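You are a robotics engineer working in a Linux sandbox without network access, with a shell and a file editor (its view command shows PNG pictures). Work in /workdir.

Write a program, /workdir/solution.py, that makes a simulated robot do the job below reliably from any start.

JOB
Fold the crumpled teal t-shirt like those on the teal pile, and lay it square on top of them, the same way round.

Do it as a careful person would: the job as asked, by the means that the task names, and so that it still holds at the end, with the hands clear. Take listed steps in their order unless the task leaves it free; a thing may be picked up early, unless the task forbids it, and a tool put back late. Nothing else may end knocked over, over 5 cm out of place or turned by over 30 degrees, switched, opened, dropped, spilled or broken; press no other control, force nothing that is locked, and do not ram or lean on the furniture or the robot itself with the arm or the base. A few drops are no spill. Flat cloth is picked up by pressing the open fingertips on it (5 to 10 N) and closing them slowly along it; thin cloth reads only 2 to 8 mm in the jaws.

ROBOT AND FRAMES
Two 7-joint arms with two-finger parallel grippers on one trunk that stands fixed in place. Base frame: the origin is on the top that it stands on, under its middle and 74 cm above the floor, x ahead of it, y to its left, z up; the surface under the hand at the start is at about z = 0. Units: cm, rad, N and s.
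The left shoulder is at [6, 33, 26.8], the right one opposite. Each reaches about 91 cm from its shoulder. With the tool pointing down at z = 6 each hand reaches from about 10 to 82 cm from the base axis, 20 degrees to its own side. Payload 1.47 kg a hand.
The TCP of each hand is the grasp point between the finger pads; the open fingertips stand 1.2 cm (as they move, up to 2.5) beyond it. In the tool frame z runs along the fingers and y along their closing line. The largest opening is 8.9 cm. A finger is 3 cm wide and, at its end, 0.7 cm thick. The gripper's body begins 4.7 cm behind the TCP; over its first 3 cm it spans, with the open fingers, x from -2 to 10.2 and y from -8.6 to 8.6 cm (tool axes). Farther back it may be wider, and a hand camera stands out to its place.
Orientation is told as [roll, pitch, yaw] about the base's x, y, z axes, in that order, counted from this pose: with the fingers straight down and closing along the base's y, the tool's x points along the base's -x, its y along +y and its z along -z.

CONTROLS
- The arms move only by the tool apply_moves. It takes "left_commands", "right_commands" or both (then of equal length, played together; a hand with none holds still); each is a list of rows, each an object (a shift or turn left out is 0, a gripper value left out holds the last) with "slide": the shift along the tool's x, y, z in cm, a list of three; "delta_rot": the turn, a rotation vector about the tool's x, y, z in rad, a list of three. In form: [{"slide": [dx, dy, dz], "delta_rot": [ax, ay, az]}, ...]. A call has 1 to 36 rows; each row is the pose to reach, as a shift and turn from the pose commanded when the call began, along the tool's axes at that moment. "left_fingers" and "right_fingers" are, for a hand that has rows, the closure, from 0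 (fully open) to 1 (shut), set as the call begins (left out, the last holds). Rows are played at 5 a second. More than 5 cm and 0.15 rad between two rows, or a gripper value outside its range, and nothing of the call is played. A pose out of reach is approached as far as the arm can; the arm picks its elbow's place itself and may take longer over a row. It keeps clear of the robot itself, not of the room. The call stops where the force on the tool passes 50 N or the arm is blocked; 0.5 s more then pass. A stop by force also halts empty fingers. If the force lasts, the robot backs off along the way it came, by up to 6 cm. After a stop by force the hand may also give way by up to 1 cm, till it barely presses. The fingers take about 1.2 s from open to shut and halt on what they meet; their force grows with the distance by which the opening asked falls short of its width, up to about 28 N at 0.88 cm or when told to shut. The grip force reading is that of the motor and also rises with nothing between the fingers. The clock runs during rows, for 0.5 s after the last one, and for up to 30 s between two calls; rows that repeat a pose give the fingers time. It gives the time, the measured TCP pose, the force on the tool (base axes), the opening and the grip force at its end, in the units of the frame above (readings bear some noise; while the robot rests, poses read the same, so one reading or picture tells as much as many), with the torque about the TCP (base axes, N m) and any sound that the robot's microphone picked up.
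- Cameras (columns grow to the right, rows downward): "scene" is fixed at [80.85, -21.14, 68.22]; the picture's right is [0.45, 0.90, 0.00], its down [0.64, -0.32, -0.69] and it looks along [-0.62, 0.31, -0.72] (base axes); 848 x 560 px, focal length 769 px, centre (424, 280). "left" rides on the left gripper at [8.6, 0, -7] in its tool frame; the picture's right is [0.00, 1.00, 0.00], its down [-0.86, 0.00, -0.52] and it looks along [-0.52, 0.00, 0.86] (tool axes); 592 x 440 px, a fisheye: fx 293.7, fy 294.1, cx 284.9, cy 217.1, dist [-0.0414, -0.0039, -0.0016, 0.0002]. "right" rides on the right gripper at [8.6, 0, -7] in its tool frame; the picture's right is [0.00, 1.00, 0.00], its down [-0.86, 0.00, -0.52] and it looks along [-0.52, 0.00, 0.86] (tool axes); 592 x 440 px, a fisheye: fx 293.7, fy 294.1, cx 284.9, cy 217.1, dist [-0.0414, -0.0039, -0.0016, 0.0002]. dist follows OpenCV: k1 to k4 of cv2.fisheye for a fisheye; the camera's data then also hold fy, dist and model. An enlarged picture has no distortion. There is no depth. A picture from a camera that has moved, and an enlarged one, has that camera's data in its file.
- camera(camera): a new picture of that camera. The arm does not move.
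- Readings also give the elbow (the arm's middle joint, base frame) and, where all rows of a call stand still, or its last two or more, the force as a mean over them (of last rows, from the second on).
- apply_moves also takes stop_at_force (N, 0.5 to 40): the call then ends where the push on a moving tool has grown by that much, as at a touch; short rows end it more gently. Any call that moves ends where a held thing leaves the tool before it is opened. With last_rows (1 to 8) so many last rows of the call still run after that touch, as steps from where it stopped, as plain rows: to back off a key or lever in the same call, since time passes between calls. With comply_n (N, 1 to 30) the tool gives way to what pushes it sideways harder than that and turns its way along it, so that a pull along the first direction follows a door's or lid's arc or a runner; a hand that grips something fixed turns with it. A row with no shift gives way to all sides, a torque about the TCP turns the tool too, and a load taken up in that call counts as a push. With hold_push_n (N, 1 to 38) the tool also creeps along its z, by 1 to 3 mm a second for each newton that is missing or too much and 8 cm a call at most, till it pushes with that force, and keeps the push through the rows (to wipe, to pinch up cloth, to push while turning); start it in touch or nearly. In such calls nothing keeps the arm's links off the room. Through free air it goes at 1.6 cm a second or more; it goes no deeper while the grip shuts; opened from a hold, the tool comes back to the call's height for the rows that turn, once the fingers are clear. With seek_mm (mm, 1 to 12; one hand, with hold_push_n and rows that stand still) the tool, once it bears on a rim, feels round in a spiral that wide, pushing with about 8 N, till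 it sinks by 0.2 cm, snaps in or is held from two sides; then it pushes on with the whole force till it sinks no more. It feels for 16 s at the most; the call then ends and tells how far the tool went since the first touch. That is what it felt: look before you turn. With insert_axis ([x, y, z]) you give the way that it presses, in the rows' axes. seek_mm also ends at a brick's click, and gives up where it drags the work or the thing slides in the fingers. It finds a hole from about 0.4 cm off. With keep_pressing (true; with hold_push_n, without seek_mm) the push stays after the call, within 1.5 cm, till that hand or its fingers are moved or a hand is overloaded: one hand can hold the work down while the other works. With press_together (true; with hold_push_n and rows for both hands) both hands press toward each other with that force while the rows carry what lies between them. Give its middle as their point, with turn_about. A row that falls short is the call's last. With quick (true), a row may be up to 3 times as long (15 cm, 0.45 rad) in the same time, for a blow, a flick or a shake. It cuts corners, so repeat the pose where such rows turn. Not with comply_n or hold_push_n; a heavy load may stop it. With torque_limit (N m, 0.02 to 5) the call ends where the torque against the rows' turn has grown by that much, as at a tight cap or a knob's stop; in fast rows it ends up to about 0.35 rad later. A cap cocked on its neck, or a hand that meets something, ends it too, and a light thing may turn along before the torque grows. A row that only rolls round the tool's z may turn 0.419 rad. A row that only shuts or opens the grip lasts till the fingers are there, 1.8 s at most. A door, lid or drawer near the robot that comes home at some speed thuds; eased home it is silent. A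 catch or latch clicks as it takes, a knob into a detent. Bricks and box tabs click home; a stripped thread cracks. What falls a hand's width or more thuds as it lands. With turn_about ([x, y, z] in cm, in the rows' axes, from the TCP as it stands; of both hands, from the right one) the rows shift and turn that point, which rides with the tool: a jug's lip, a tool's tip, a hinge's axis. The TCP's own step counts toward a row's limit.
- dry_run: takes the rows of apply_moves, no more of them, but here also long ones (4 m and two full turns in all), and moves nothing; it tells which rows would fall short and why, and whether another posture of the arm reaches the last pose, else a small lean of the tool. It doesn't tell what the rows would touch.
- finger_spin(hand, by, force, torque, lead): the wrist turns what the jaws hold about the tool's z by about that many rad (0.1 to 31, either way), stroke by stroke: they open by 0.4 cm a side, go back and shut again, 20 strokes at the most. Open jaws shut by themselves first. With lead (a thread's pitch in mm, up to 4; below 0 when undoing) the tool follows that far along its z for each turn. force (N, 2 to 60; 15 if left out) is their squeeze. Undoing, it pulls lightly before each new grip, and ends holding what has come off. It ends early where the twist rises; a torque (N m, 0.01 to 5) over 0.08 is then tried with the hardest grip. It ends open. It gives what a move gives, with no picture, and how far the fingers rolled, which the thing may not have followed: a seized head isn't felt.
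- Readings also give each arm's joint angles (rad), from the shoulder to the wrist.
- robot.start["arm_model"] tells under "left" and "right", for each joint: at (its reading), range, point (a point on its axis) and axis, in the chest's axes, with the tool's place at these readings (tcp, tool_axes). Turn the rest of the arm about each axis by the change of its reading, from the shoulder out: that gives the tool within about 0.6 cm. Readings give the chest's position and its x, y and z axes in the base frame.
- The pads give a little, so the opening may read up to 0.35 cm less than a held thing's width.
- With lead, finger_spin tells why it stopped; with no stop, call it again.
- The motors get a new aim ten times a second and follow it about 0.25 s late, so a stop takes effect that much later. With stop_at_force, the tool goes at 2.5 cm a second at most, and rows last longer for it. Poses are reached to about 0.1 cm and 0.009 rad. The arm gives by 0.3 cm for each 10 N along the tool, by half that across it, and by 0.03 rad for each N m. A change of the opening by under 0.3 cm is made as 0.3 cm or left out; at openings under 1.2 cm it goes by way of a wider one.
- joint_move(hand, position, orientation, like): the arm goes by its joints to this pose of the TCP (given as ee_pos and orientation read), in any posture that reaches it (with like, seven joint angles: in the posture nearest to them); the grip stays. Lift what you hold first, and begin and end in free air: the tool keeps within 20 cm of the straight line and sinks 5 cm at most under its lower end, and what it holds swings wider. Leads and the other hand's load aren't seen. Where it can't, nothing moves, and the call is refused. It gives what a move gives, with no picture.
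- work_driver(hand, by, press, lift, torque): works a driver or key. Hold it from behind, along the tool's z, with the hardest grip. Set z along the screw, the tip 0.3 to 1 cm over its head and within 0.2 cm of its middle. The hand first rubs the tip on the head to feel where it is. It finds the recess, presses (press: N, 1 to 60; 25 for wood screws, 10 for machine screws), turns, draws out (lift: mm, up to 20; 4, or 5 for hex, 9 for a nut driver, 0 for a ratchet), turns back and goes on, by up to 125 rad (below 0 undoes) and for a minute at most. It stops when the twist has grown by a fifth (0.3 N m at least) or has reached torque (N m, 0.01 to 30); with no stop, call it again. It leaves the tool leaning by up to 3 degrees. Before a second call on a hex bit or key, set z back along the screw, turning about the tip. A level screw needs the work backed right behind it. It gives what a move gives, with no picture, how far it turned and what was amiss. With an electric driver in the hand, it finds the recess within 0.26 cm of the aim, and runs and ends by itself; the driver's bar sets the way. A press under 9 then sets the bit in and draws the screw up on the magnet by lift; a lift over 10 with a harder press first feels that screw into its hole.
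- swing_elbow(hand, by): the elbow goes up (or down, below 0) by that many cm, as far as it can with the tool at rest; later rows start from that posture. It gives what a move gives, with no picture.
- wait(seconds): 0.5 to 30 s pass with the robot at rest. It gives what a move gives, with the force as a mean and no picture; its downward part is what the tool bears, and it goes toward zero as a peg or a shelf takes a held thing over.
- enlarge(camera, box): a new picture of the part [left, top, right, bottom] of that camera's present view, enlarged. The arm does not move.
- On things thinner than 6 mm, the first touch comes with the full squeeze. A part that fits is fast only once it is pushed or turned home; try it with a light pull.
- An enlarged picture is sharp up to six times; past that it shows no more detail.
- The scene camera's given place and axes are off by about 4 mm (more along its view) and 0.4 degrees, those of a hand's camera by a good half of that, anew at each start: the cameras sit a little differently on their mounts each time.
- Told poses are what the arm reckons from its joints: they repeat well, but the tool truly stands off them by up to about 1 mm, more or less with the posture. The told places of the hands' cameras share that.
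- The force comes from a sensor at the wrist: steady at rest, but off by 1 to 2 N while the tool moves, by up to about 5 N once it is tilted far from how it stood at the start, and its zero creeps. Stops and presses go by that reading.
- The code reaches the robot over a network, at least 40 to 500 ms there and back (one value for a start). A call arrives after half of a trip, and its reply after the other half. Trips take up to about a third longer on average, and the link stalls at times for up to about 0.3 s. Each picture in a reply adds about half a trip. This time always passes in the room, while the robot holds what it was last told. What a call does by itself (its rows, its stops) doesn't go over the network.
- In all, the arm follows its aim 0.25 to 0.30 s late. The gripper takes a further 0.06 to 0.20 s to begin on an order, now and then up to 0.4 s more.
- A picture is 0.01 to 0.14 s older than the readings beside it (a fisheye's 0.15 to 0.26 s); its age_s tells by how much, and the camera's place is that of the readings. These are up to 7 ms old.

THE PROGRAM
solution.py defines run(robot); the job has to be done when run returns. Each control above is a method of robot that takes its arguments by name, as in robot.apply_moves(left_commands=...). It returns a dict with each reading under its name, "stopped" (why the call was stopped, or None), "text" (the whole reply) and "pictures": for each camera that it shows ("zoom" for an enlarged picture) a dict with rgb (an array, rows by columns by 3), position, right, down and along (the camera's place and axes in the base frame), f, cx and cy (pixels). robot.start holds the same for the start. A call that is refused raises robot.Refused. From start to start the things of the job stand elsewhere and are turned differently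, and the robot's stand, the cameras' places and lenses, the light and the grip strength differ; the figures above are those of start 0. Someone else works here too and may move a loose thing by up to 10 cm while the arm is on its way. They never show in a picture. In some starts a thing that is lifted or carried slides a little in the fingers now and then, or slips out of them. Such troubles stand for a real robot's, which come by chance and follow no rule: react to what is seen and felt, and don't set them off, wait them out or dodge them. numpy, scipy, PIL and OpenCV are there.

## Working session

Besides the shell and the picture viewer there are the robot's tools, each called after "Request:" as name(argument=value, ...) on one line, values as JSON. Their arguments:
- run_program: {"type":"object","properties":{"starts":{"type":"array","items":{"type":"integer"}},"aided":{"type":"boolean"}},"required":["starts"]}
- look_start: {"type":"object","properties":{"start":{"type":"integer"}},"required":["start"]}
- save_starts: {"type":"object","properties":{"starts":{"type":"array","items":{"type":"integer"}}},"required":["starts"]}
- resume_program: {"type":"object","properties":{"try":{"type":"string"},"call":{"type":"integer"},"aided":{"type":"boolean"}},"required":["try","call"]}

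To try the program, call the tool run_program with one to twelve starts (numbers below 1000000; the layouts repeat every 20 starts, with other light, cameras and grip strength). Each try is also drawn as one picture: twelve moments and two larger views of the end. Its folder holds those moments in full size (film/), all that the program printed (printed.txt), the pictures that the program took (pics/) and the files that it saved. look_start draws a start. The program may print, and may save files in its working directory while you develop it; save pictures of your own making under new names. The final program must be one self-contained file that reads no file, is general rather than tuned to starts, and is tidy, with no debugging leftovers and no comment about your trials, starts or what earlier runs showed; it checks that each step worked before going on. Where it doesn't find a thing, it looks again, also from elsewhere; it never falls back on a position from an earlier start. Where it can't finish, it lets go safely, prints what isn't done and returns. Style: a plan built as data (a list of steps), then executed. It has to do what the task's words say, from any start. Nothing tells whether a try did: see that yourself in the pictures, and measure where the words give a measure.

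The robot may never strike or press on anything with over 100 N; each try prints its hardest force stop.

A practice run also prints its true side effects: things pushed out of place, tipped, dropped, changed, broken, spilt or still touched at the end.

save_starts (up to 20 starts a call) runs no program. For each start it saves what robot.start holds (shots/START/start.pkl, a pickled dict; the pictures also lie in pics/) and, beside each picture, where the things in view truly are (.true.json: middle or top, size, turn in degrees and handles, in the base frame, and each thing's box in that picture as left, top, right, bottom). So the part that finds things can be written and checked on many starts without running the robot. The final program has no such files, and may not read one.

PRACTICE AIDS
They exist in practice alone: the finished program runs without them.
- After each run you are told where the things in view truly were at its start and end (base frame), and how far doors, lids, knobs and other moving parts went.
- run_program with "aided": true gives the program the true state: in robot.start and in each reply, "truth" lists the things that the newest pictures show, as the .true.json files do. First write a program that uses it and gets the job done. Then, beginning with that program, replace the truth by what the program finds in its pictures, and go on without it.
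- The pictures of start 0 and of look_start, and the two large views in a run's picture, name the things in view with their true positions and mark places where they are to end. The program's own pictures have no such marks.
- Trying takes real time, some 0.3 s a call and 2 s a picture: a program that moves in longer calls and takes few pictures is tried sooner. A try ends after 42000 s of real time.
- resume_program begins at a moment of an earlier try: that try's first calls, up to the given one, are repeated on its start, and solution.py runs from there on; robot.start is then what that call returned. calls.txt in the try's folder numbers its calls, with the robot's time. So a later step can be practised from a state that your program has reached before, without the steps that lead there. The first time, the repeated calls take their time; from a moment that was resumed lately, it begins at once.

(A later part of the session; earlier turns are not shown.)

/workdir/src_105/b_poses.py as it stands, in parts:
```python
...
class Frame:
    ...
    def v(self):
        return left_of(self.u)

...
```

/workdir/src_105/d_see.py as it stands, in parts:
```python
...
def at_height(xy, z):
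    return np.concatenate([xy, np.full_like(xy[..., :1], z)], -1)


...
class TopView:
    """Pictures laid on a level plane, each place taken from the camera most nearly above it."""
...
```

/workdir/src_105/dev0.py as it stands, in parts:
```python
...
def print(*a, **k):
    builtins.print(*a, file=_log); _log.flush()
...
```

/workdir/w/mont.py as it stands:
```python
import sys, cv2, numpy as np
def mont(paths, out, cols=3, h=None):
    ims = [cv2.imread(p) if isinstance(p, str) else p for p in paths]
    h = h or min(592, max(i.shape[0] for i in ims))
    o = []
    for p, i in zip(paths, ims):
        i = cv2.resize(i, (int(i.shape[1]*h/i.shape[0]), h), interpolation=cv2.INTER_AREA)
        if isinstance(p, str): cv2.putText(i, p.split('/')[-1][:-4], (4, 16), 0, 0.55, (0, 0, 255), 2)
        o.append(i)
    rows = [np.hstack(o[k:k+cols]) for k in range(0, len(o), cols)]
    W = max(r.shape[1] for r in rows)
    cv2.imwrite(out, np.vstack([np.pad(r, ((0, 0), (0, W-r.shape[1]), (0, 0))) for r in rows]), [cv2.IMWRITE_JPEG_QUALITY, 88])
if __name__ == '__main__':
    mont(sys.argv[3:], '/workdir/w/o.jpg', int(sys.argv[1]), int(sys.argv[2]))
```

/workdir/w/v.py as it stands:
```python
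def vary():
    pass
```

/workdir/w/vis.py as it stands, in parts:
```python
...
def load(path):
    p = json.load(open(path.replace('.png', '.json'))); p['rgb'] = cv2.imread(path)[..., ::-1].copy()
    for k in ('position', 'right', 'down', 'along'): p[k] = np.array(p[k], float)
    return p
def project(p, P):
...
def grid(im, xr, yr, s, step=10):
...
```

```bash
cd /workdir && sed -n 940,1251p solution.py; cat mk.sh; ls w shots
```

```text
    bench, creases = job.bench, {"left": crease, "right": FAR_CREASE}
    return {hand: arc(hand, bench.place(a, b), bench.place(2 * creases[hand] - a, b), bench.axes(hand), tilt, (2, 2))
            for hand, (a, b) in job.ends.items()}


def find_crease(job):
    """Place the far side's crease by the collar's near tip, and check that its far tip lies open."""
    pics = [job.arms.picture("left")]
    view = TopView(pics, 0.6, shut=True)
    places = job.bench.local(view.xy)
    view.teal &= (((-16, -15) < places) & (places < (13, 10))).all(-1)
    blobs = view.blobs(job.pile)
    if not blobs:
        raise Trouble("the collar does not show")
    outline = job.bench.local(blobs[0].outline)
    near, far = topmost(outline, -16, -2), topmost(outline, 3, 10)
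    job.crease = np.clip(21.9 + near @ (0.7, 0.5), 12, 18.5)
    if near[1] - far[1] > 2.5:
        raise Flaw("a shoulder lies folded over")


# ------------------------------------------------------------------ from the spread shirt to a strip
def fold_far_side(job):
    ways = over_far_side(job, job.crease, 0.35)
    return [Move({hand: way[4:] for hand, way in ways.items()}, step=3), Release()]


def see_spread(job):
    job.flat = None
    job.see_flat()


def take_far_side(job):
    """Pinch the far side's crease at both ends and lift the shirt by it; curls fall out as it hangs."""
    flat, frame = job.flat, job.flat.frame
    hem, shoulder = flat.ends(-2)
    along = {"left": shoulder - 2, "right": max(hem + (7 if job.attempt else 3), flat.ends(-13)[0] + 1)}
    spots = {hand: (frame.place(-1.2, b), lean(frame.axes(hand), -frame.u, 0.15)) for hand, b in along.items()}
    job.ends = {"left": np.array([13, along["left"] - flat.top]),
                "right": np.array([13, along["right"] - flat.top + 1.5])}
    return [Pinch(spots, 4.4, 0.0, thinnest=0.3, inward=-frame.u, shirt=flat.blob),
            Move(descent(job.bench, job.ends, [(10, 0), (33, 0), (40, 0)], (-21, -21)), rest=4),
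            Tauten(0.55, step=0.5)]


def lay_again(job):
    bench, ends = job.bench, job.ends
    ends["right"] = ends["left"] - (0, job.arms.span() - 0.5)
    down = descent(bench, ends, [(38, 0), (32, 0), (22, 0), (12, 0)], (-21, -21))
    for hand in HANDS:
        down[hand].append(tips_at(hand, xyz(bench.place(*ends[hand]), 1.5), lean(bench.axes(hand), -bench.u, 0.5)))
    return [Move(down), Release()]


def check_face_down(job):
    see_spread(job)
    flat = job.flat
    if not 56 < flat.length < 74 or flat.blob.print_area > 10 or np.ptp(flat.sides(flat.top - 35)) < 32:
        raise Trouble("the shirt does not lie spread out face down")


def check_laid(job):
    check_face_down(job)
    if job.flat.top - np.median([job.flat.ends(a)[0] for a in range(-30, -2)]) < SHIRT_LENGTH - 0.6:
        raise Flaw("the hem is curled")


def fold_near_side(job):
    """Pinch the near shoulder and hem corner, and fold that side over so that the collar is in the middle."""
    flat, frame = job.flat, job.flat.frame
    collar, corner = flat.collar(), flat.sides(flat.end + 4)[0]
    job.width = np.clip(-2 * collar, job.pile.width - 1, job.pile.width + 0.7)
    places = {"left": (collar - 21, flat.ends(collar - 21)[1] - 2.5),
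              "right": (corner + 1.2, flat.ends(corner + 2)[0] + 2.8 + 2 * job.attempt)}
    creases = {"left": -job.width - 1.2, "right": -job.width + 0.8}
    spots, over = {}, {}
    for hand, (a, b) in places.items():
        axes, taut = frame.axes(hand), b + 0.7 * SIDE[hand]
        spots[hand] = frame.place(a, b), lean(axes, frame.u, 0.1)
        over[hand] = arc(hand, frame.place(a, taut), frame.place(2 * creases[hand] - a, taut), axes, 0.4, (0.8, 1.5), 0.7)
    return [Pinch(spots, 4.4, 0.1, shirt=flat.blob), Move(over, step=2.5), Release()]


def check_strip(job):
    flat = job.see_flat()
    if abs(np.ptp(flat.sides(flat.end + 10)) - job.width) > 6:
        raise Trouble("the sides are not folded in")


def loose_cuff(job):
    """A place to pinch what the near sleeve sticks out beyond the strip's side, or None."""
    return job.flat.sticking_out(min(-job.width, job.flat.sides(job.flat.top - 35)[0]) - 0.5)


def fold_sleeve(job):
    """Turn the near sleeve in; what sticks out only a little is carried only a little way."""
    flat, frame, cuff = job.flat, job.flat.frame, loose_cuff(job)
    if cuff is None:
        return []
    start, end, axes = frame.place(*cuff), frame.place(flat.collar() + 3.5, flat.top - 17), frame.axes("left")
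    end = start + (end - start) * min((-job.width - cuff[0]) / 5, 1)
    return [Pinch({"left": (start, lean(axes, frame.u, 0.1))}, 4.0, 0.1, shirt=flat.blob),
            Move({"left": arc("left", start, end, axes, 0.4, (1, 2.5), 0.6)}, step=3),
            Release(("left",))]


def check_sleeve(job):
    check_strip(job)
    if loose_cuff(job) is not None:
        raise Flaw("a sleeve sticks out")


# ------------------------------------------------------------------ from the strip to a packet
def astride(hand, forward, tilt):
    """Tool axes for holding an edge that lies square to a level direction, leaning that way."""
    return lean(upright(heading(forward) + np.pi / 2 + (0.2 if hand == "right" else 0)), forward, tilt)


def bring_hem_nearer(job):
    """Make a pleat across the strip, so that the left hand reaches the hem; folding that up pulls it out again."""
    flat, frame = job.flat, job.flat.frame
    carry, at_hem = 9, astride("left", frame.v, 0.1)
    while carry < 24 and strain("left", xyz(frame.place(2 - job.width, flat.end + carry - 1), TIPS), at_hem) > ARM:
        carry += 1
    spots, above, over, b = {}, {}, {}, flat.end + min(19, 26 - carry / 2)
    for hand, side in zip(HANDS, flat.sides(b)):
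        start, axes = frame.place(side + 1.2 * SIDE[hand], b), frame.axes(hand)
        spots[hand] = start, lean(axes, SIDE[hand] * frame.u, 0.1)
        above[hand] = tips_at(hand, xyz(start + SIDE[hand] * (4 * frame.v - 2 * frame.u), 18), axes)
        over[hand] = arc(hand, start, start + carry * frame.v, axes, 0, (1, 2.5))
    return [Approach(above, 4.4), Pinch(spots, 4.4, 0.0, shirt=flat.blob), Move(over, step=3), Release()]


def see_pile_again(job):
    job.pile = job.see_pile(job.pile, job.height - 0.2)


def hem_places(flat):
    """Where each hand lays the hem: so near the shoulder seam that its open fingers span both."""
    centre = np.mean([flat.sides(flat.top - b) for b in (9, 14, 19)])
    across = {hand: centre - SIDE[hand] * HALF_GRIP for hand in HANDS}
    return {hand: flat.frame.place(a, flat.ends(a + SIDE[hand])[1] - HEM_SHORT[hand]) for hand, a in across.items()}


def fold_up_hem(job):
    """Pinch the strip's hem corners and carry them to just short of its shoulders."""
    flat, frame = job.flat, job.flat.frame
    spots, over = {}, {}
    for (hand, end), side in zip(hem_places(flat).items(), flat.sides(flat.end + 4)):
        a, axes = side + 2 * SIDE[hand], astride(hand, frame.v, 0)
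        start = frame.place(a, flat.ends(a)[0] + 0.4)
        spots[hand] = start, lean(axes, frame.v, 0.1)
        swing = arc(hand, start, end, axes, 0.65 if hand == "left" else 0.1, (1, 4), 30 / np.linalg.norm(end - start))
        over[hand] = swing[:-1] + [tips_at(hand, xyz(end, z), axes) for z in (3.5, 1.3)]
    above = {"left": tips_at("left", xyz(spots["left"][0] + 35 * frame.v, 22), frame.axes("left")),
             "right": tips_at("right", xyz(spots["right"][0], 22), frame.axes("right"))}
    return [Unwind("left", REACHING_ACROSS), Unwind("right"), Approach(above, 4.4),
            Pinch(spots, 3.6, 0.0, thinnest=0.13, inward=0.5 * frame.v, shirt=flat.blob),
            Move(over, step=3.5, rest=1)]


def gather_shoulders(job):
    v = job.flat.frame.v
    return [Gather({hand: (place, astride(hand, v, 0)) for hand, place in hem_places(job.flat).items()}, v)]


# ------------------------------------------------------------------ onto the pile
def lift_packet(job):
    """Lift the packet and turn it to hang face forward over the pile."""
    u, v = job.pile.frame.u, job.flat.frame.v
    middle, above = sum(hem_places(job.flat).values()) / 2, job.pile.frame.place(0, -3)
    stations = [(middle - 2 * v, 10, v, 0),    # the place between the hands, its height, the way they face, their lean
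                (middle - 8 * v, 24, v, 0),
                (middle - 10 * v + 3 * u, 35, unit(3 * v + u), 0),
                ((middle + above) / 2 + 2 * u, 37, unit(v + 3 * u), 0),
                (above, 37, u, 0.2)]
    return [Move({hand: [tips_at(hand, xyz(centre + side * HALF_GRIP * left_of(forward), z), astride(hand, forward, tilt))
                         for centre, z, forward, tilt in stations] for hand, side in SIDE.items()}, rest=3)]


def over_pile(job, path):
    """The hands' ways through (distance short of the pile's fold, height above its top, forward lean).

    Where the right hand falls short, the left one leads by a little.
    """
    frame = Frame(job.pile.frame.place(job.pile.length / 2, 0), job.pile.frame.u)
    ways = {hand: [] for hand in HANDS}
    for short, height, tilt in path:
        lag, z = 0, job.height - 0.2 + height
        axes = {hand: astride(hand, frame.u, tilt) for hand in HANDS}
        while lag < 30 and not reaches("right", xyz(frame.place(-short - lag, -HALF_GRIP), z), axes["right"]):
            lag += 0.25
        for hand, behind in zip(HANDS, (max(lag - 2.5, 0), lag)):
            ways[hand].append(tips_at(hand, xyz(frame.place(-short - behind, SIDE[hand] * HALF_GRIP), z), axes[hand]))
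    return ways


def lay_down_packet(job):
    """Swing the packet's fold out over the pile's far end, and draw it back as it is laid down."""
    u, throw = job.pile.frame.u, [(9.5, 0), (0, 0), (0, 4.5), (0, 9)]
    swing = {hand: [(tcp - xyz(short * u, sink + 2.2 * axes[2, 2]), axes) for short, sink in throw]
             for hand, [(tcp, axes)] in over_pile(job, [(-1, 30, 0.4)]).items()}
    down = [(LET_GO - 17, 16.5, 0.3), (LET_GO - 10, 11, 0.3), (LET_GO - 4, 6.5, 0.35), (LET_GO, 3, 0.35)]
    return [Move({hand: way[:1] for hand, way in swing.items()}, rest=8),
            Move({hand: way[1:] for hand, way in swing.items()}, step=4.8, rest=1),
            Move(over_pile(job, down), step=3)]


def tip_collar_back(job):
    """Let go, and pass the fingers low over the shoulders, to tip back a collar that has stayed on the chest."""
    frame = Frame(job.pile.frame.place(job.pile.length / 2 - LET_GO, 0), job.pile.frame.u)
    path = [(0, HALF_GRIP, 4.2, 0.2), (0, 10.5, 3.6, 0.15), (-3.9, 10.5, 3.2, 0.05), (-7.3, 10.5, 2.6, 0), (-6, 10.5, 9, 0)]
    return [Release(opening=5.5, rise=False),
            Move({hand: [tips_at(hand, xyz(frame.place(a, b * side), job.height + z), astride(hand, frame.u, tilt))
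                         for a, b, z, tilt in path] for hand, side in SIDE.items()}, step=2)]


def see_packet(job):
    job.arms.move({"right": [(xyz(job.bench.place(-5, -20), 30), astride("right", job.pile.frame.u, 0))]})
    job.packet = job.see_pile(job.pile)


def follow_pile(job):
    """The pile's collar still shows beyond the packet's, and tells how far the pile was dragged along."""
    frame = job.pile.frame
    if abs(frame.local(job.packet.label.origin)[1]) > 5:
        raise Trouble("the shirt has slid off the pile")
    dragged = -job.pile.length / 2 - frame.local(job.packet.outline_at(job.pile.top - 0.5))[:, 0].min()
    if dragged > 0.6:
        frame.origin = frame.place(-dragged, 0)


def draw_shoulders(job):
    """Take the shoulders alone and draw them back till the print is in its place; the fold rolls up to the pile's end."""
    frame, u, label = job.pile.frame, job.pile.frame.u, job.packet.label
    clear_of_hem, slack = job.pile.length / 2 - LET_GO - 1.5, 1.1
    aside = np.clip(frame.local(label.place(-10, 0))[1] / 2, -1.5, 1.5)
    spots, ways = {}, {}
    for hand, side in SIDE.items():
        level = frame.local(label.place(0, side * HALF_GRIP))[0]
        bite = min(level - 13, clear_of_hem)
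        start = frame.place(bite, aside + side * (HALF_GRIP - 0.2))
        end = frame.place(bite - level + LABEL_AT - slack, 0.2 + side * HALF_GRIP)
        spots[hand] = start - 2.4 * u, astride(hand, u, 0.15)
        path = [(start, 4, 0.15)] + [(end + 0.022 * z ** 2 * u, z, 0.3) for z in np.linspace(18, 4, 4)]
        ways[hand] = [tips_at(hand, xyz(place, job.height + z), astride(hand, u, tilt)) for place, z, tilt in path]
    return [Approach({hand: tips_at(hand, xyz(place, 22), axes) for hand, (place, axes) in spots.items()}, 4.8),
            Pinch(spots, 4.8, job.height + 0.42, deeper=0.13, thickest=0.5, inward=4 * u, rake=True),
            Move(ways, step=2),
            Release(opening=5.5)]


def check_square(job):
    see_packet(job)
    frame, label = job.pile.frame, job.packet.label
    if (abs(frame.local(label.origin) - (LABEL_AT, 0)) > 2).any() or abs(label.u @ frame.v) > 0.12:
        raise Flaw("the shirt does not lie square on the pile")


# ------------------------------------------------------------------ the plan
@dataclass
class Stage:
    """A part of the job. Its functions look, check, or return the steps that the arms take next."""
    name: str
    parts: list
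    look_again: object = None                  # before a new attempt that follows a mishap
    attempts: int = 3

    def do(self, job):
        for job.attempt in range(self.attempts):
            try:
                for part in self.parts:
                    for step in part(job) or []:
                        step.do(job.arms)
                return
            except Flaw as flaw:
                print(f"{self.name}: {flaw}")
            except Trouble as trouble:
                if job.attempt == self.attempts - 1:
                    raise
                print(f"{self.name}: {trouble}")
                job.arms.put_back()
                if self.look_again:
                    self.look_again(job)


PLAN = [
    Stage("find the pile and the shirt", [find_things]),
    Stage("choose a place to fold", [choose_bench, feel_pile], attempts=1),
    Stage("hang the shirt up by one side", [take_cuff, take_hem, hang, check_hang]),
    Stage("lay it out face down", [hang_again, lay_out, find_crease]),
    Stage("fold the far side in", [fold_far_side, see_spread], attempts=1),
    Stage("hang it smooth", [take_far_side, lay_again, check_laid], see_spread, attempts=2),
    Stage("fold the near side in", [fold_near_side, check_strip], check_face_down),
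    Stage("turn the sleeve in", [fold_sleeve, check_sleeve], check_strip),
    Stage("bring the hem within reach", [bring_hem_nearer, check_strip], check_strip),
    Stage("fold the hem up", [see_pile_again, fold_up_hem], check_strip),
    Stage("lay the shirt on the pile",
          [gather_shoulders, lift_packet, lay_down_packet, tip_collar_back, see_packet, follow_pile], attempts=1),
    Stage("draw it square", [draw_shoulders, check_square], see_packet, attempts=2),
]


def run(robot):
    job = Job(robot)
    for done, stage in enumerate(PLAN):
        try:
            stage.do(job)
        except (Trouble, robot.Refused) as trouble:
            print(f"Gave up: {trouble}. Not done: " + "; ".join(stage.name for stage in PLAN[done:]) + ".")
            job.arms.withdraw()
            return
cd /workdir
if [ "$1" = final ]; then cat src/[a-z]_*.py | grep -v '# dev$' > solution.py; else cat src/[a-z]_*.py src/dev0.py w/v.py w/e.py > solution.py; fi
python3 -m pyflakes solution.py 2>/dev/null; python3 -c "import ast;ast.parse(open('solution.py').read())"
shots:
0
1
10
11
12
13
14
15
16
17
18
19
2
3
4
5
6
7
8
9

w:
a.jpg
b.jpg
base.py
co.py
crop.py
cs.py
cu.py
e.py
e_exp.py
e_head.py
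e_main.py
e_plain.py
e_res.py
ed.py
ex.py
fake.py
fin.py
fs
ga.py
hg.py
hh.py
hm.py
hp.py
hq.py
jl.py
jm.py
kin.py
lg.py
lib0.py
lk.py
ly.py
m_left.jpg
m_right.jpg
m_scene.jpg
md.py
mont.py
new.py
nk.py
o.jpg
o1.jpg
o2.jpg
old.py
ov.py
pk.py
pk2.py
pl.py
pr.py
pre.py
pv.py
r.sh
rd.py
rel.py
replay.py
rp.py
rq.py
sc.py
see.py
sh.py
sol_105.py
st.py
stack.py
sw.py
t1.py
t10.py
t11.py
t2.py
t3.py
t4.py
t5.py
t6.py
t7.py
t8.py
t9.py
ta.py
tail.sh
tote.py
tr.py
tv.py
v.py
v_shot.py
vis.py
wk.py
ws.py
x.py
z3.py
zs.py
zz.py
```

```bash
cd /workdir && cat w/ly.py; echo ----; cat w/fake.py; echo ----; cat w/kin.py; echo ---; cat w/replay.py; echo ---; cat src/dev0.py w/v.py w/e.py; ls shots/5 shots/5/pics; cat shots/5/pics/*scene*.true.json; cat shots/17/pics/*scene*.true.json
```

```text
exec(open('/workdir/w/base.py').read())
ims=[]
for r in sys.argv[1:]:
    for f in sorted(glob.glob(f'{r}/lay*.pkl'))[-2:]:
        ps=pickle.load(open(f,'rb')); m=np.mean([p['position'][:2] for p in ps],0)
        c=Canvas(TopView(ps,6),m-[38,28],m+[14,28],1.3); c.text(r[5:]+f[-7:-4]); ims.append(c.im)
mont(ims,'/workdir/w/o.jpg',5,330)
----
"""kinematic stand-in for the robot: plays plans offline and reports the arms' gap and joint limits"""
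__name__='fake'
exec(open('/workdir/w/kin.py').read())
class Fake:
    def __init__(s,q,verbose=False):
        s.q=dict(zip(HANDS,q)); s.w=dict.fromkeys(HANDS,8.9); s.start=s.state(); s.reset(); s.verbose=verbose; s.n=0
    def reset(s): s.worst=(99,); s.res=0; s.lo={h:np.full(7,9.) for h in HANDS}; s.hi={h:np.full(7,-9.) for h in HANDS}
    def state(s):
        d=dict(stopped=None,text='',t=0)
        for h in HANDS:
            t,r,p,_=fk(h,s.q[h]); d.update({h+'_ee_pos':t,h+'_orientation':Rotation.from_matrix(r@DOWN.T).as_euler('xyz'),h+'_gripper_width':max(s.w[h],0.36),h+'_grip_force':25,h+'_joint angles':s.q[h],h+'_elbow':p[3],h+'_ft_force':[0,0,0]})
        return d
    def show(s,g):
        if s.verbose:
            d=s.state(); f=lambda v,n=1:",".join(f"{x:.{n}f}" for x in v)
            print('  ',' | '.join(f"{f(d[h+'_ee_pos'],0)} o{f(d[h+'_orientation'])} j{f(s.q[h])} e{f(d[h+'_elbow'],0)}" for h in HANDS),*g)
    def apply_moves(s,**k):
        st={h:fk(h,s.q[h])[:2] for h in HANDS}; n=len(k.get('left_commands') or k['right_commands']); w=(99,)
        for i in range(n):
            for h in HANDS:
                if h+'_commands' in k:
                    c=k[h+'_commands'][i]; b=k[h+'_commands'][i-1] if i else dict(slide=[0,0,0],delta_rot=[0,0,0]); assert np.linalg.norm(np.subtract(c['slide'],b['slide']))<(14.9 if k.get('quick') else 4.98) and Rotation.from_matrix(turn(c['delta_rot'])@turn(b['delta_rot']).T).magnitude()<(0.44 if k.get('quick') else 0.148),'row %d too long'%i; t,r=st[h]; s.q[h],e=ik(h,t+r@c['slide'],r@turn(c['delta_rot']),s.q[h]); s.res=max(s.res,e)
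                    s.lo[h]=np.minimum(s.lo[h],s.q[h]); s.hi[h]=np.maximum(s.hi[h],s.q[h])
                    if h+'_fingers' in k: s.w[h]=8.9*(1-k[h+'_fingers'])
            w=min(w,gap(s.q['left'],s.q['right'])[0])
        s.worst=min(s.worst,w); s.show(w); return s.state()
    def joint_move(s,hand,position,orientation,like):
        s.q[hand],e=ik(hand,np.array(position),Rotation.from_euler('xyz',orientation).as_matrix()@DOWN,like); s.show(()); return s.state()
    def camera(s,camera): return {'pictures':{camera:None}}
    def report(s):
        return 'gap %s res %.1f'%(' '.join(map(str,s.worst)),s.res)+''.join(' | %s j2 %.1f j4 %.1f j6 %.1f j7 %.1f..%.1f'%(h[0],s.lo[h][1],s.hi[h][3],s.lo[h][5],s.lo[h][6],s.hi[h][6]) for h in HANDS)
Blob.still_in=lambda s,p:True
Job.see_pile=lambda s,p:(s.arms.hover({'left':p.frame.place(5,4)},p.frame),p)[1]
LAY = {1: (42, 35), 4: (47, 50), 7: (47, 35), 8: (42, 50), 16: (42, 50), 19: (42, 50), 11: (42, 45), 12: (37, 45), 18: (47, 50)}
def at(run,step,look,verbose=False):
    log=open(f'/workdir/runs/{run}/log.txt').read().split('\n'); i=log.index('== '+step)
    l=[x for x in log[:i] if x.startswith('#')][-1]
    job=Job(Fake(parse(l),verbose)); c=np.array(LAY.get(int(run.split('start')[1])%20,(47,45)),float)
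    job.pile=Pile(Frame(c,BASE.u),35,27.8,3.8); job.bench=Frame(np.array([43.5,min(c[1]-19.4,32)]),BASE.u); job.width=28
    ps=pickle.load(open(sorted(glob.glob(f'/workdir/runs/{run}/look*.pkl'))[look],'rb'))
    job.flat=Flat(TopView(ps,0.6).blobs(job.pile)[0],job.bench); return job
Fake.Refused=KeyError
----
exec(open('/workdir/w/base.py').read())
import re
from scipy.optimize import least_squares
AM=pickle.load(open('/workdir/shots/0/start.pkl','rb'))['arm_model']; CH=np.array([0,0,26.8])
def fk(hand,q):
    m=AM[hand]; R=np.eye(3); t=np.zeros(3); pts=[]; axs=[]
    for p,a,q0,qi in zip(np.array(m['point']),np.array(m['axis']),m['at'],q):
        pts.append(R@p+t+CH); axs.append(R@a); r=turn(unit(a)*(qi-q0)); t=t+R@(p-r@p); R=R@r
    return R@np.array(m['tcp'])+t+CH, R@np.array(m['tool_axes']).T, np.array(pts), np.array(axs)
def skel(hand,q):
    tcp,R,p,a=fk(hand,q); w=p[4]; e=p[3]; d=a[4]*np.sign(a[4]@(w-e)); e2=w-d*((w-e)@d); f=p[6]; w2=f+R[:,2]*((w-f)@R[:,2])
    return dict(col=(p[0]*[1,1,0],p[0]),up=(p[0],p[2]),el=(p[2],e),el2=(e,e2),fore=(e2,w),wr=(w,w2),hand=(w2,tcp-6*R[:,2]),cam=(tcp-10*R[:,2],tcp+R@CAMERA))
S=np.linspace(0,1,15)[:,None]
def gap(ql,qr,n=1):
    A,B=skel('left',ql),skel('right',qr); o=[]
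    for i,(a,b) in A.items():
        for j,(c,d) in B.items():
            o.append((round(np.linalg.norm((a+(b-a)*S)[:,None]-(c+(d-c)*S),axis=2).min(),1),i,j))
    return sorted(o)[:n]
def solve(hand,tcp,R,q0,elbow=None):
    def res(q):
        t,r,p,_=fk(hand,q); return np.r_[t-tcp,30*Rotation.from_matrix(r@R.T).as_rotvec(),0.3*(p[3]-elbow) if elbow is not None else [],2*(q-q0)]
    return least_squares(res,q0).x
def ik(hand,tcp,R,q):
    q=np.array(q,float); lo,hi=np.array(AM[hand]['range']).T
    for _ in range(25):
        t,r,p,a=fk(hand,q); e=np.r_[tcp-t,20*Rotation.from_matrix(R@r.T).as_rotvec()]
        if np.linalg.norm(e)<0.05: break
        J=np.r_[np.cross(a,t-p).T,20*a.T]; d=J.T@np.linalg.solve(J@J.T+4*np.eye(6),e); q=np.clip(q+d*min(1,0.2/abs(d).max()),lo,hi)
    return q,np.linalg.norm(e)
def parse(l):
    o=[]
    for h,m in zip(HANDS,re.findall(r'(\S+) o(\S+) F\S+ w\S+ g\S+ j(\S+) e(\S+)',l)):
        p,an,q,e=[np.array(eval(x),float) for x in m]; o.append(solve(h,p,Rotation.from_euler('xyz',an).as_matrix()@DOWN,q,e))
    return o
if __name__=='__main__':
    for f in sorted(glob.glob('/workdir/runs/0[23]*/log.txt')):
        for l in open(f):
            if 'meet the other' in l and len(parse(l))==2:
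                print(f[14:-8],l[:5],[(float(d),a,b) for d,a,b in gap(*parse(l),3)],re.findall(r'short by (\S+)',l))
---
"""replay.py run solA solB: run programs against a run's pictures with an ideal robot; list the calls whose end poses differ"""
import sys,glob,os,re,numpy as np,types,builtins
sys.path.insert(0,'/workdir/w')
from vis import load
from scipy.spatial.transform import Rotation as Rot
DOWN=np.diag([-1.,1,-1]); H=('left','right')
class Ideal:
    class Refused(Exception): pass
    def __init__(s,run,skip=()):
        s.pics=[f for f in sorted(glob.glob(run+'/pics/*.png')) if '/000_' not in f and not any('/%s_'%k in f for k in skip)]
        s.p={'left':np.array([41.,21,29]),'right':np.array([42.,-20,30])}; s.R={h:DOWN for h in H}; s.w=dict.fromkeys(H,8.9); s.calls=[]; s.thick=0.31; s.start=s.state()
    def state(s):
        d=dict(stopped=None,text='',t=0); span=np.linalg.norm(s.p['left']-s.p['right'])
        for h in H:
            d.update({h+'_ee_pos':s.p[h],h+'_orientation':Rot.from_matrix(s.R[h]@DOWN).as_euler('xyz'),h+'_gripper_width':max(s.w[h],s.thick),h+'_grip_force':25,h+'_joint angles':[0,0,0,2,0,1,0],h+'_elbow':[0,0,0],h+'_ft_force':[0,0.4*span*(-1 if h=='left' else 1),0]})
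        return d
    def note(s,name,n=0):
        fr=[f.function for f in __import__('inspect').stack(0)]
        s.calls.append((name,n,np.r_[s.p['left'],s.p['right'],10*s.R['left'].ravel(),10*s.R['right'].ravel(),s.w['left'],s.w['right']])); return s.state()
    def apply_moves(s,**k):
        for h in H:
            if h+'_commands' in k:
                cs=k[h+'_commands']; b=dict(slide=[0,0,0],delta_rot=[0,0,0]); assert 0<len(cs)<=36
                for c in cs:
                    assert np.linalg.norm(np.subtract(c['slide'],b['slide']))<5 and (Rot.from_rotvec(c['delta_rot'])*Rot.from_rotvec(b['delta_rot']).inv()).magnitude()<0.15; b=c
                s.p[h]=s.p[h]+s.R[h]@c['slide']; s.R[h]=s.R[h]@Rot.from_rotvec(c['delta_rot']).as_matrix()
                if 'hold_push_n' in k: s.p[h][2]=6.3
                if h+'_fingers' in k:
                    if s.w[h]>6 and s.p[h][2]<4: s.thick=0.8
                    if s.w[h]>5 and s.p[h][2]>30: s.thick=0.31
                    s.w[h]=8.9*(1-k[h+'_fingers'])
        return s.note('move',len(cs))
    def joint_move(s,hand,position,orientation,like):
        s.p[hand]=np.array(position); s.R[hand]=Rot.from_euler('xyz',orientation).as_matrix()@DOWN; return s.note('joint')
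    def nxt(s,name):
        f=next(f for f in s.pics if f.endswith(name+'.png')); s.pics.remove(f); return {'pictures':{name:load(f)}}
    def camera(s,camera): return s.nxt(camera)
    def enlarge(s,camera,box): return s.nxt('zoom')
def play(run,sol,skip=()):
    m=types.ModuleType('sol'); sys.modules['sol']=m; os.chdir('/tmp'); exec(compile(open(sol).read(),sol,'exec'),m.__dict__); r=Ideal(run,skip); m.run(r); return r.calls
if __name__=='__main__':
    run,a,b=[os.path.abspath(x) for x in sys.argv[1:4]]
    A,B=play(run,a),play(run,b,sys.argv[4:]); print(len(A),len(B))
    for i,(x,y) in enumerate(zip(A,B)):
        if x[:2]!=y[:2] or abs(x[2]-y[2]).max()>0.02: print(i,x[:2],y[1],x[2][:6].round(1),(y[2]-x[2])[:6].round(2),abs(x[2]-y[2])[6:].max().round(2))
---
# ---- development harness
import os, re, time, builtins, json
START = int((re.findall(r"start(\d+)", os.getcwd()) or [0])[0])
_log = open("log.txt", "a")
def print(*a, **k):
    builtins.print(*a, file=_log); _log.flush()
class Spy:
    def __init__(s, r): s.r = r; s.start = r.start; s.Refused = r.Refused; s.t0 = time.time(); s.n = 0; s.truth = {}; s.note(r.start)
    def note(s, l):
        for t in l.get("truth") or []: s.truth.setdefault(t["name"], {}); s.truth[t["name"]][t["centre"][2] > 2.5 if "folded" in t["name"] else 0] = t
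    def __getattr__(s, name):
        def call(**k):
            l = getattr(s.r, name)(**k); s.n += 1; s.note(l)
            if name in ("apply_moves", "joint_move", "wait", "swing_elbow"):
                extra = [x for x in l["text"].split("\n") if not x.startswith(("t:", "left_", "right_", "chest", "left joints", "right joints"))]
                f = lambda v, n=1: ",".join(f"{x:.{n}f}" for x in v)
                print(f"#{s.n} t={l['t']:.0f} {name[:5]}", " | ".join(
                    f"{f(l[h+'_ee_pos'])} o{f(l[h+'_orientation'],2)} F{f(l[h+'_ft_force'])} w{l[h+'_gripper_width']} g{l[h+'_grip_force']:.0f} j{f(l[h+'_joint angles'])} e{f(l[h+'_elbow'],0)}" for h in HANDS), *[e[:260] for e in extra])
            return l
        return call
def truth(robot, tag=""):
    t = robot.truth.get("teal t-shirt", {}).get(0); p = robot.truth.get("folded teal t-shirt", {}).get(True)
    if t: print("   TRUTH", tag, t["own_corners"], "neck", t["neck"], "open", t["lies_open"], "top", t["top_z"], "pile", p and (p["centre"], p["yaw"]), "box", t["corners"], t["centre"])
def save_pics(name, pics):
    import pickle; pickle.dump(pics, open(name + ".pkl", "wb"))
def vary():
    pass
_print = print
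def print(*a):
    if len(a) == 1 and ": " in str(a[0]): builtins.print(a[0][:150]); _print("SAY", *a)
    else: _print(*a)
def tell(flat):
    print("flat", flat.frame, "len %.1f" % flat.length, "med %.1f" % (flat.top - np.median([flat.ends(a)[0] for a in range(-20, -2)])), "collar", flat.neck(), flat.collar(), "sides", [np.round(flat.sides(b), 1).tolist() for b in np.arange(-6, flat.end, -9)])
def tell_packet(job):
    lab = job.packet.label
    print("label", job.pile.frame.local(lab.origin) - job.pile.frame.local(job.pile.label.origin), "%.1f" % np.degrees(heading(lab.u) - heading(job.pile.frame.u)), "abs", job.pile.frame.local(lab.origin))
    truth(job.arms.robot, "packet")
real_run = run
def run(robot):
    np.set_printoptions(precision=2, suppress=True, legacy="1.25")
    vary(); real_run(Spy(robot))
shots/5:
pics
start.pkl

shots/5/pics:
000_left.json
000_left.png
000_left.true.json
000_right.json
000_right.png
000_right.true.json
000_scene.json
000_scene.png
000_scene.true.json
{"time_s": 0.0, "things": [{"name": "teal t-shirt", "centre": [25.7, -3.0, 2.0], "corners": [[2.1, -11.8, 1.8], [4.3, -21.1, 0.8], [50.3, 1.3, 0.7], [44.2, 6.8, 1.9]], "top_z": 8.9, "own_corners": [[35.5, -11.9, 0.2], [35.2, -6.7, 0.2], [32.3, -8.4, 0.5], [32.8, -2.0, 6.8]], "lies_open": 0.26, "neck": [4.5, -15.7, 0.8], "box": [308, 313, 582, 560]}, {"name": "folded teal t-shirt", "centre": [58.0, 33.9, 2.9], "size": [28.6, 37.2, 2.0], "yaw": 46.0, "tilt": 0, "foot_top_z": [2.0, 3.9], "box": [277, 122, 530, 242]}, {"name": "folded teal t-shirt", "centre": [58.0, 34.8, 0.9], "size": [28.6, 37.2, 2.0], "yaw": 44.0, "tilt": 0, "foot_top_z": [-0.4, 2.2], "box": [282, 135, 529, 248]}]}{"time_s": 0.0, "things": [{"name": "teal t-shirt", "centre": [45.8, 1.5, 2.0], "corners": [[25.9, -14.0, 1.8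], [30.8, -22.2, 0.8], [67.9, 13.0, 0.7], [60.5, 16.4, 1.9]], "top_z": 8.9, "own_corners": [[57.7, -4.1, 0.2], [55.9, 0.8, 0.2], [53.7, -1.7, 0.5], [52.2, 4.5, 6.8]], "lies_open": 0.26, "neck": [29.3, -17.0, 0.8], "box": [170, 355, 659, 560]}]}
```

```bash
cd /workdir && ls runs | awk -F'start' '{n=$2%20; if(n==5||n==17) print $0, n}'; nproc; python3 - <<'E'
import json,glob
for s in range(20):
    d={}
    for f in glob.glob(f'shots/{s}/pics/*.true.json'):
        j=json.load(open(f))
        for t in (j if isinstance(j,list) else j.get('things',j)):
            d[t.get('name')]=t
    print(s, '; '.join(f"{k}: {v.get('middle',v.get('top'))} {v.get('turn', v.get('turn_deg'))}" for k,v in d.items()))
E
```

```text
010_start17 17
010_start5 5
018_start25 5
087_start17 17
090_start337 17
090_start345 5
2
0 teal t-shirt: None None; folded teal t-shirt: None None
1 teal t-shirt: None None; folded teal t-shirt: None None
2 teal t-shirt: None None; folded teal t-shirt: None None
3 teal t-shirt: None None; folded teal t-shirt: None None
4 teal t-shirt: None None; folded teal t-shirt: None None
5 teal t-shirt: None None; folded teal t-shirt: None None
6 teal t-shirt: None None; folded teal t-shirt: None None
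7 teal t-shirt: None None; folded teal t-shirt: None None
8 teal t-shirt: None None; folded teal t-shirt: None None
9 teal t-shirt: None None; folded teal t-shirt: None None
10 teal t-shirt: None None; folded teal t-shirt: None None
11 teal t-shirt: None None; folded teal t-shirt: None None
12 teal t-shirt: None None; folded teal t-shirt: None None
13 teal t-shirt: None None; folded teal t-shirt: None None
14 teal t-shirt: None None; folded teal t-shirt: None None
15 teal t-shirt: None None
16 teal t-shirt: None None
17 teal t-shirt: None None
18 teal t-shirt: None None
19 teal t-shirt: None None
```

```bash
cd /workdir && python3 - <<'E'
import json,glob
for s in range(20):
    d={}
    for f in glob.glob(f'shots/{s}/pics/*.true.json'):
        for t in json.load(open(f))['things']:
            d[t['name'],tuple(t['centre'])]=t
    print(s, '; '.join(f"{k[0]}: {v['centre']} {v.get('yaw','')} {v.get('size','') if 'teal' not in k[0] else ''} {v.get('neck','')}" for k,v in d.items()))
E
ls runs/090_start345 runs/090_start345/pics runs/090_start337 runs/090_start337/pics runs/018_start25 runs/087_start17; cat w/base.py; cat w/vis.py; cat w/ed.py
```

```text
0 teal t-shirt: [47.2, 4.0, 2.0]   [44.0, -20.5, 0.8]; folded teal t-shirt: [47.0, 45.0, 2.9] 91.0  ; folded teal t-shirt: [46.4, 45.7, 0.9] 89.0  
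1 teal t-shirt: [46.5, -11.9, 2.0]   [44.5, -36.6, 0.8]; folded teal t-shirt: [42.0, 34.9, 2.9] 91.0  ; folded teal t-shirt: [41.4, 35.7, 0.9] 89.0  
2 teal t-shirt: [48.5, 1.2, 2.0]   [49.3, -23.5, 0.8]; folded teal t-shirt: [47.0, 45.0, 2.9] 91.0  
3 teal t-shirt: [51.4, -4.4, 2.0]   [46.0, -28.6, 0.8]; folded teal t-shirt: [47.0, 45.0, 2.9] 91.0  ; folded teal t-shirt: [46.4, 45.7, 0.9] 89.0  
4 teal t-shirt: [47.1, 2.4, 2.0]   [41.9, -21.8, 0.8]; folded teal t-shirt: [47.0, 49.9, 2.9] 91.0  ; folded teal t-shirt: [46.4, 50.7, 0.9] 89.0  
5 teal t-shirt: [25.7, -3.0, 2.0]   [4.5, -15.7, 0.8]; folded teal t-shirt: [58.0, 33.9, 2.9] 46.0  ; folded teal t-shirt: [58.0, 34.8, 0.9] 44.0  
6 teal t-shirt: [49.4, -3.4, 2.0]   [45.8, -27.9, 0.8]; folded teal t-shirt: [47.0, 45.0, 2.9] 91.0  ; folded teal t-shirt: [46.4, 45.7, 0.9] 89.0  
7 teal t-shirt: [49.2, -9.0, 2.0]   [42.3, -32.8, 0.8]; folded teal t-shirt: [47.0, 35.0, 2.9] 91.0  ; folded teal t-shirt: [46.4, 35.7, 0.9] 89.0  
8 teal t-shirt: [43.0, 5.1, 2.0]   [45.5, -19.5, 0.8]; folded teal t-shirt: [42.0, 49.9, 2.9] 91.0  ; folded teal t-shirt: [41.4, 50.7, 0.9] 89.0  
9 teal t-shirt: [47.6, -0.4, 2.0]   [38.8, -23.5, 0.8]; folded teal t-shirt: [47.0, 45.0, 2.9] 91.0  ; folded teal t-shirt: [46.4, 45.7, 0.9] 89.0  
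10 teal t-shirt: [45.5, -2.1, 2.0]   [43.7, -26.8, 0.8]; folded teal t-shirt: [47.0, 45.0, 2.9] 91.0  ; folded teal t-shirt: [46.4, 45.7, 0.9] 89.0  
11 teal t-shirt: [44.0, 2.6, 2.0]   [38.1, -21.4, 0.8]; folded teal t-shirt: [42.0, 44.9, 2.9] 91.0  ; folded teal t-shirt: [41.4, 45.7, 0.9] 89.0  
12 teal t-shirt: [43.6, -1.8, 2.0]   [40.2, -26.3, 0.8]; folded teal t-shirt: [37.0, 44.9, 2.9] 91.0  ; folded teal t-shirt: [36.4, 45.7, 0.9] 89.0  
13 teal t-shirt: [47.3, 2.7, 2.0]   [41.4, -21.3, 0.8]; folded teal t-shirt: [47.0, 45.0, 2.9] 91.0  ; folded teal t-shirt: [46.4, 45.7, 0.9] 89.0  
14 teal t-shirt: [45.1, -3.2, 2.0]   [49.5, -27.6, 0.8]; folded teal t-shirt: [47.0, 44.9, 2.9] 91.0  ; folded teal t-shirt: [46.4, 45.7, 0.9] 89.0  
15 teal t-shirt: [48.3, 0.2, 2.0]   [45.2, -24.4, 0.8]
16 teal t-shirt: [44.3, 3.8, 2.0]   [44.8, -21.0, 0.8]
17 teal t-shirt: [45.8, 1.5, 2.0]   [29.3, -17.0, 0.8]
18 teal t-shirt: [48.4, 8.5, 2.0]   [43.1, -15.7, 0.8]
19 teal t-shirt: [41.6, 6.7, 2.0]   [42.7, -18.0, 0.8]
runs/018_start25:
calls.txt
cuff.pkl
film.png
heap.pkl
log.txt
pile.pkl
printed.txt
solution.py
survey.pkl
truth.pkl

runs/087_start17:
pics

runs/090_start337:
calls.txt
film
film.png
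log.txt
pics
printed.txt
solution.py

runs/090_start337/pics:
000_left.json
000_left.png
000_right.json
000_right.png
000_scene.json
000_scene.png
005_left.json
005_left.png
006_right.json
006_right.png
009_left.json
009_left.png
011_left.json
011_left.png
013_left.json
013_left.png
016_left.json
016_left.png
018_left.json
018_left.png
021_left.json
021_left.png
029_left.json
029_left.png
030_right.json
030_right.png
032_left.json
032_left.png
035_left.json
035_left.png
037_left.json
037_left.png
039_left.json
039_left.png
042_left.json
042_left.png
044_left.json
044_left.png
052_left.json
052_left.png
053_right.json
053_right.png
056_left.json
056_left.png
058_left.json
058_left.png
060_left.json
060_left.png
063_left.json
063_left.png
065_left.json
065_left.png
068_left.json
068_left.png

runs/090_start345:
calls.txt
film
film.png
log.txt
pics
printed.txt
solution.py

runs/090_start345/pics:
000_left.json
000_left.png
000_right.json
000_right.png
000_scene.json
000_scene.png
005_left.json
005_left.png
006_right.json
006_right.png
008_left.json
008_left.png
010_left.json
010_left.png
013_left.json
013_left.png
015_left.json
015_left.png
017_left.json
017_left.png
019_left.json
019_left.png
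027_left.json
027_left.png
028_right.json
028_right.png
030_left.json
030_left.png
032_left.json
032_left.png
035_left.json
035_left.png
037_left.json
037_left.png
039_left.json
039_left.png
041_left.json
041_left.png
049_left.json
049_left.png
050_right.json
050_right.png
052_left.json
052_left.png
054_left.json
054_left.png
057_left.json
057_left.png
059_left.json
059_left.png
061_left.json
061_left.png
063_left.json
063_left.png
import sys, glob, pickle, os
sys.path.insert(0, '/workdir/w')
for f in sorted(glob.glob('/workdir/src/[a-z]_*.py')): exec(compile(open(f).read(), f, 'exec'))
from mont import mont
def pk(run, name): return pickle.load(open(f'/workdir/runs/{run}/{name}.pkl', 'rb'))
class Canvas:
    def __init__(s, view, lo, hi, k=1):
        i0, j0 = ((np.array(lo) - view.LOW) / CELL).astype(int); i1, j1 = ((np.array(hi) - view.LOW) / CELL).astype(int)
        s.lo = view.LOW + np.array([i0, j0]) * CELL; s.k = k / CELL
        s.im = cv2.resize(np.ascontiguousarray(view.rgb[i0:i1, j0:j1, ::-1]), None, fx=k, fy=k)
    def px(s, p): return tuple(int(round(x)) for x in ((np.array(p)[:2] - s.lo) * s.k)[::-1])
    def dot(s, p, c=(0, 0, 255), m=0): cv2.drawMarker(s.im, s.px(p), c, m, 8, 1)
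    def line(s, pts, c=(255, 255, 255), closed=True): cv2.polylines(s.im, [np.array([s.px(p) for p in pts], 'i4')], closed, c, 1)
    def text(s, t, y=14): cv2.putText(s.im, t, (3, y), 0, 0.45, (0, 0, 255), 1)
import json, numpy as np, cv2
def load(path):
    p = json.load(open(path.replace('.png', '.json'))); p['rgb'] = cv2.imread(path)[..., ::-1].copy()
    for k in ('position', 'right', 'down', 'along'): p[k] = np.array(p[k], float)
    return p
def project(p, P):
    d = np.asarray(P, float) - p['position']
    x, y, z = d @ p['right'], d @ p['down'], d @ p['along']
    if p.get('model') == 'fisheye':
        r = np.hypot(x, y) + 1e-9; th = np.arctan2(r, z); k = p['dist']
        t = th * (1 + k[0]*th**2 + k[1]*th**4 + k[2]*th**6 + k[3]*th**8)
        u = p['cx'] + p['f'] * t * x / r; v = p['cy'] + p['fy'] * t * y / r
        bad = th > 1.25
    else:
        bad = z < 1; z = np.maximum(z, 1); u = p['cx'] + p['f'] * x / z; v = p['cy'] + p.get('fy', p['f']) * y / z
    return np.where(bad, -1e4, u), np.where(bad, -1e4, v)
def ortho(p, z=0., xr=(-20, 85), yr=(-85, 85), s=6):
    """rows = x (robot at the top), columns = y"""
    X, Y = np.meshgrid(np.arange(xr[0], xr[1], 1/s), np.arange(yr[0], yr[1], 1/s), indexing='ij')
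    u, v = project(p, np.stack([X, Y, np.full_like(X, z)], -1))
    return cv2.remap(p['rgb'], u.astype('f4'), v.astype('f4'), cv2.INTER_CUBIC)
def grid(im, xr, yr, s, step=10):
    im = im.copy()
    for x in range(int(np.ceil(xr[0]/step))*step, int(xr[1]), step):
        for y in range(int(np.ceil(yr[0]/step))*step, int(yr[1]), step):
            cv2.drawMarker(im, (int((y-yr[0])*s), int((x-xr[0])*s)), (255, 0, 0), 0, 6)
        cv2.putText(im, str(x), (2, int((x-xr[0])*s)+4), 0, 0.45, (255, 0, 255), 1)
    for y in range(int(np.ceil(yr[0]/step))*step, int(yr[1]), step):
        cv2.putText(im, str(y), (int((y-yr[0])*s)-10, 12), 0, 0.45, (255, 0, 255), 1)
    return im
def save(path, im): cv2.imwrite(path, np.ascontiguousarray(im[..., ::-1]))
def grey(p):
    g = np.log(p['rgb'].astype('f4').sum(2) + 20)
    return cv2.GaussianBlur(g, (0, 0), 0.8) - cv2.GaussianBlur(g, (0, 0), 5)
def sweep(ps, xr, yr, s=5, zs=np.arange(-1, 11, 0.25), sig=0.6):
    X, Y = np.meshgrid(np.arange(xr[0], xr[1], 1/s), np.arange(yr[0], yr[1], 1/s), indexing='ij')
    gs = [grey(p) for p in ps]; cost = []
    B = lambda a: cv2.GaussianBlur(a, (0, 0), sig * s)
    for z in zs:
        W = []
        for p, g in zip(ps, gs):
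            u, v = project(p, np.stack([X, Y, np.full_like(X, z)], -1))
            w = cv2.remap(g, u.astype('f4'), v.astype('f4'), cv2.INTER_LINEAR)
            w = w - B(w); W.append(w / np.sqrt(B(w * w) + 1e-5))
        c = [B(W[i] * W[j]) for i in range(len(W)) for j in range(i)]
        cost.append(np.mean(c, 0))
    cost = np.array(cost); return zs[cost.argmax(0)], cost.max(0), X, Y
import re
class Ed:
    def __init__(s,p): s.p='/workdir/src/'+p; s.s=open(s.p).read()
    def sub(s,a,b):
        assert s.s.count(a)==1,(s.s.count(a),a); s.s=s.s.replace(a,b); s.save()
    def func(s,name,new):
        m=re.search(r'^(def|class) %s\b.*?\n\n\n'%name,s.s,re.S|re.M); s.s=s.s[:m.start()]+(new.strip('\n')+'\n\n\n' if new else '')+s.s[m.end():]; s.save()
    def save(s): open(s.p,'w').write(s.s)
```

Request:
look_start(start=5)

```text
t: 0.0
left_ee_pos: [42.49, 18.41, 26.77]
left_orientation: [0.0, 0.0, 0.0]
left_ft_force: [0.0, 0.0, 0.0]
left_torque: [0.0, 0.0, 0.0]
left_gripper_width: 8.88
left_grip_force: 0.1
left_joint angles: [1.276, -0.41, -0.773, 2.206, -0.298, 1.251, -2.499]
left_elbow: [7.11, 42.01, 55.19]
right_ee_pos: [34.12, -19.19, 34.19]
right_orientation: [-0.002, 0.0, 0.0]
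right_ft_force: [0.0, 0.0, 0.0]
right_torque: [0.0, 0.0, 0.0]
right_gripper_width: 8.88
right_grip_force: 0.1
right_joint angles: [1.059, -0.632, -0.422, 2.217, -0.246, 1.517, -2.416]
right_elbow: [1.31, -45.8, 53.3]
chest position: [0.02, -0.01, 26.82]
chest axes: [[1.0, 0.0, 0.0], [0.0, 1.0, 0.0], [0.0, 0.0, 1.0]]
pictures: runs/106_start5/pics/000_scene.png, runs/106_start5/pics/000_right.png, runs/106_start5/pics/000_left.png
```

Request:
look_start(start=17)

```text
t: 0.0
left_ee_pos: [41.52, 20.48, 25.37]
left_orientation: [-0.002, -0.002, 0.0]
left_ft_force: [0.0, 0.0, 0.0]
left_torque: [0.0, 0.0, 0.0]
left_gripper_width: 8.88
left_grip_force: 0.1
left_joint angles: [1.269, -0.496, -0.796, 2.285, -0.367, 1.239, -2.478]
left_elbow: [6.4, 44.3, 54.3]
right_ee_pos: [43.48, -15.81, 29.11]
right_orientation: [0.0, 0.0, 0.0]
right_ft_force: [0.0, 0.0, 0.0]
right_torque: [0.0, 0.0, 0.0]
right_gripper_width: 8.88
right_grip_force: 0.1
right_joint angles: [1.155, -0.286, -0.642, 2.091, -0.176, 1.286, -2.559]
right_elbow: [7.21, -38.08, 56.1]
chest position: [0.0, 0.0, 26.81]
chest axes: [[1.0, -0.0002, 0.0], [0.0002, 1.0, 0.0], [0.0, 0.0, 1.0]]
pictures: runs/107_start17/pics/000_scene.png, runs/107_start17/pics/000_right.png, runs/107_start17/pics/000_left.png
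```

```bash
cd /workdir && cat > w/t45.py <<'E'
exec(open('/workdir/w/base.py').read())
from vis import load, grid
ims=[]
for r in ('090_start345','090_start337'):
    ps=[load(f) for f in sorted(glob.glob(f'runs/{r}/pics/*.png')) if 'scene' not in f][:14]
    v=TopView(ps,0.0); im=v.rgb.copy()
    sc=load(f'runs/{r}/pics/000_scene.png'); u,w=project(sc,at_height(v.xy,0)); s=cv2.remap(sc['rgb'],u,w,cv2.INTER_LINEAR)
    im[~v.seen]=s[~v.seen]
    ims.append(grid(im,(-20,115),(-85,90),5)[...,::-1])
cv2.imwrite('w/o.jpg',np.vstack(ims))
E
python3 w/t45.py; grep -v '^#' runs/090_start337/log.txt | head -20; grep -v '^#' runs/090_start345/log.txt | head; cat runs/090_start337/printed.txt
```

```text
== find_things
SAY find the pile and the shirt: the pile could not be measured
== find_things
SAY find the pile and the shirt: the pile could not be measured
== find_things
SAY Gave up: the pile could not be measured. Not done: find the pile and the shirt; choose a place to fold; hang the shirt up by one side; lay it out face down; fold the far side in; hang it smooth; fold the near side in; turn the sleeve in; bring the hem within reach; fold the hem up; lay the shirt on the pile; draw it square.
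== find_things
SAY find the pile and the shirt: the pile could not be measured
== find_things
SAY find the pile and the shirt: the pile could not be measured
== find_things
SAY Gave up: the pile could not be measured. Not done: find the pile and the shirt; choose a place to fold; hang the shirt up by one side; lay it out face down; fold the far side in; hang it smooth; fold the near side in; turn the sleeve in; bring the hem within reach; fold the hem up; lay the shirt on the pile; draw it square.
find the pile and the shirt: the pile could not be measured
find the pile and the shirt: the pile could not be measured
Gave up: the pile could not be measured. Not done: find the pile and the shirt; choose a place to fold; hang the shirt up by one side; lay it out face
```

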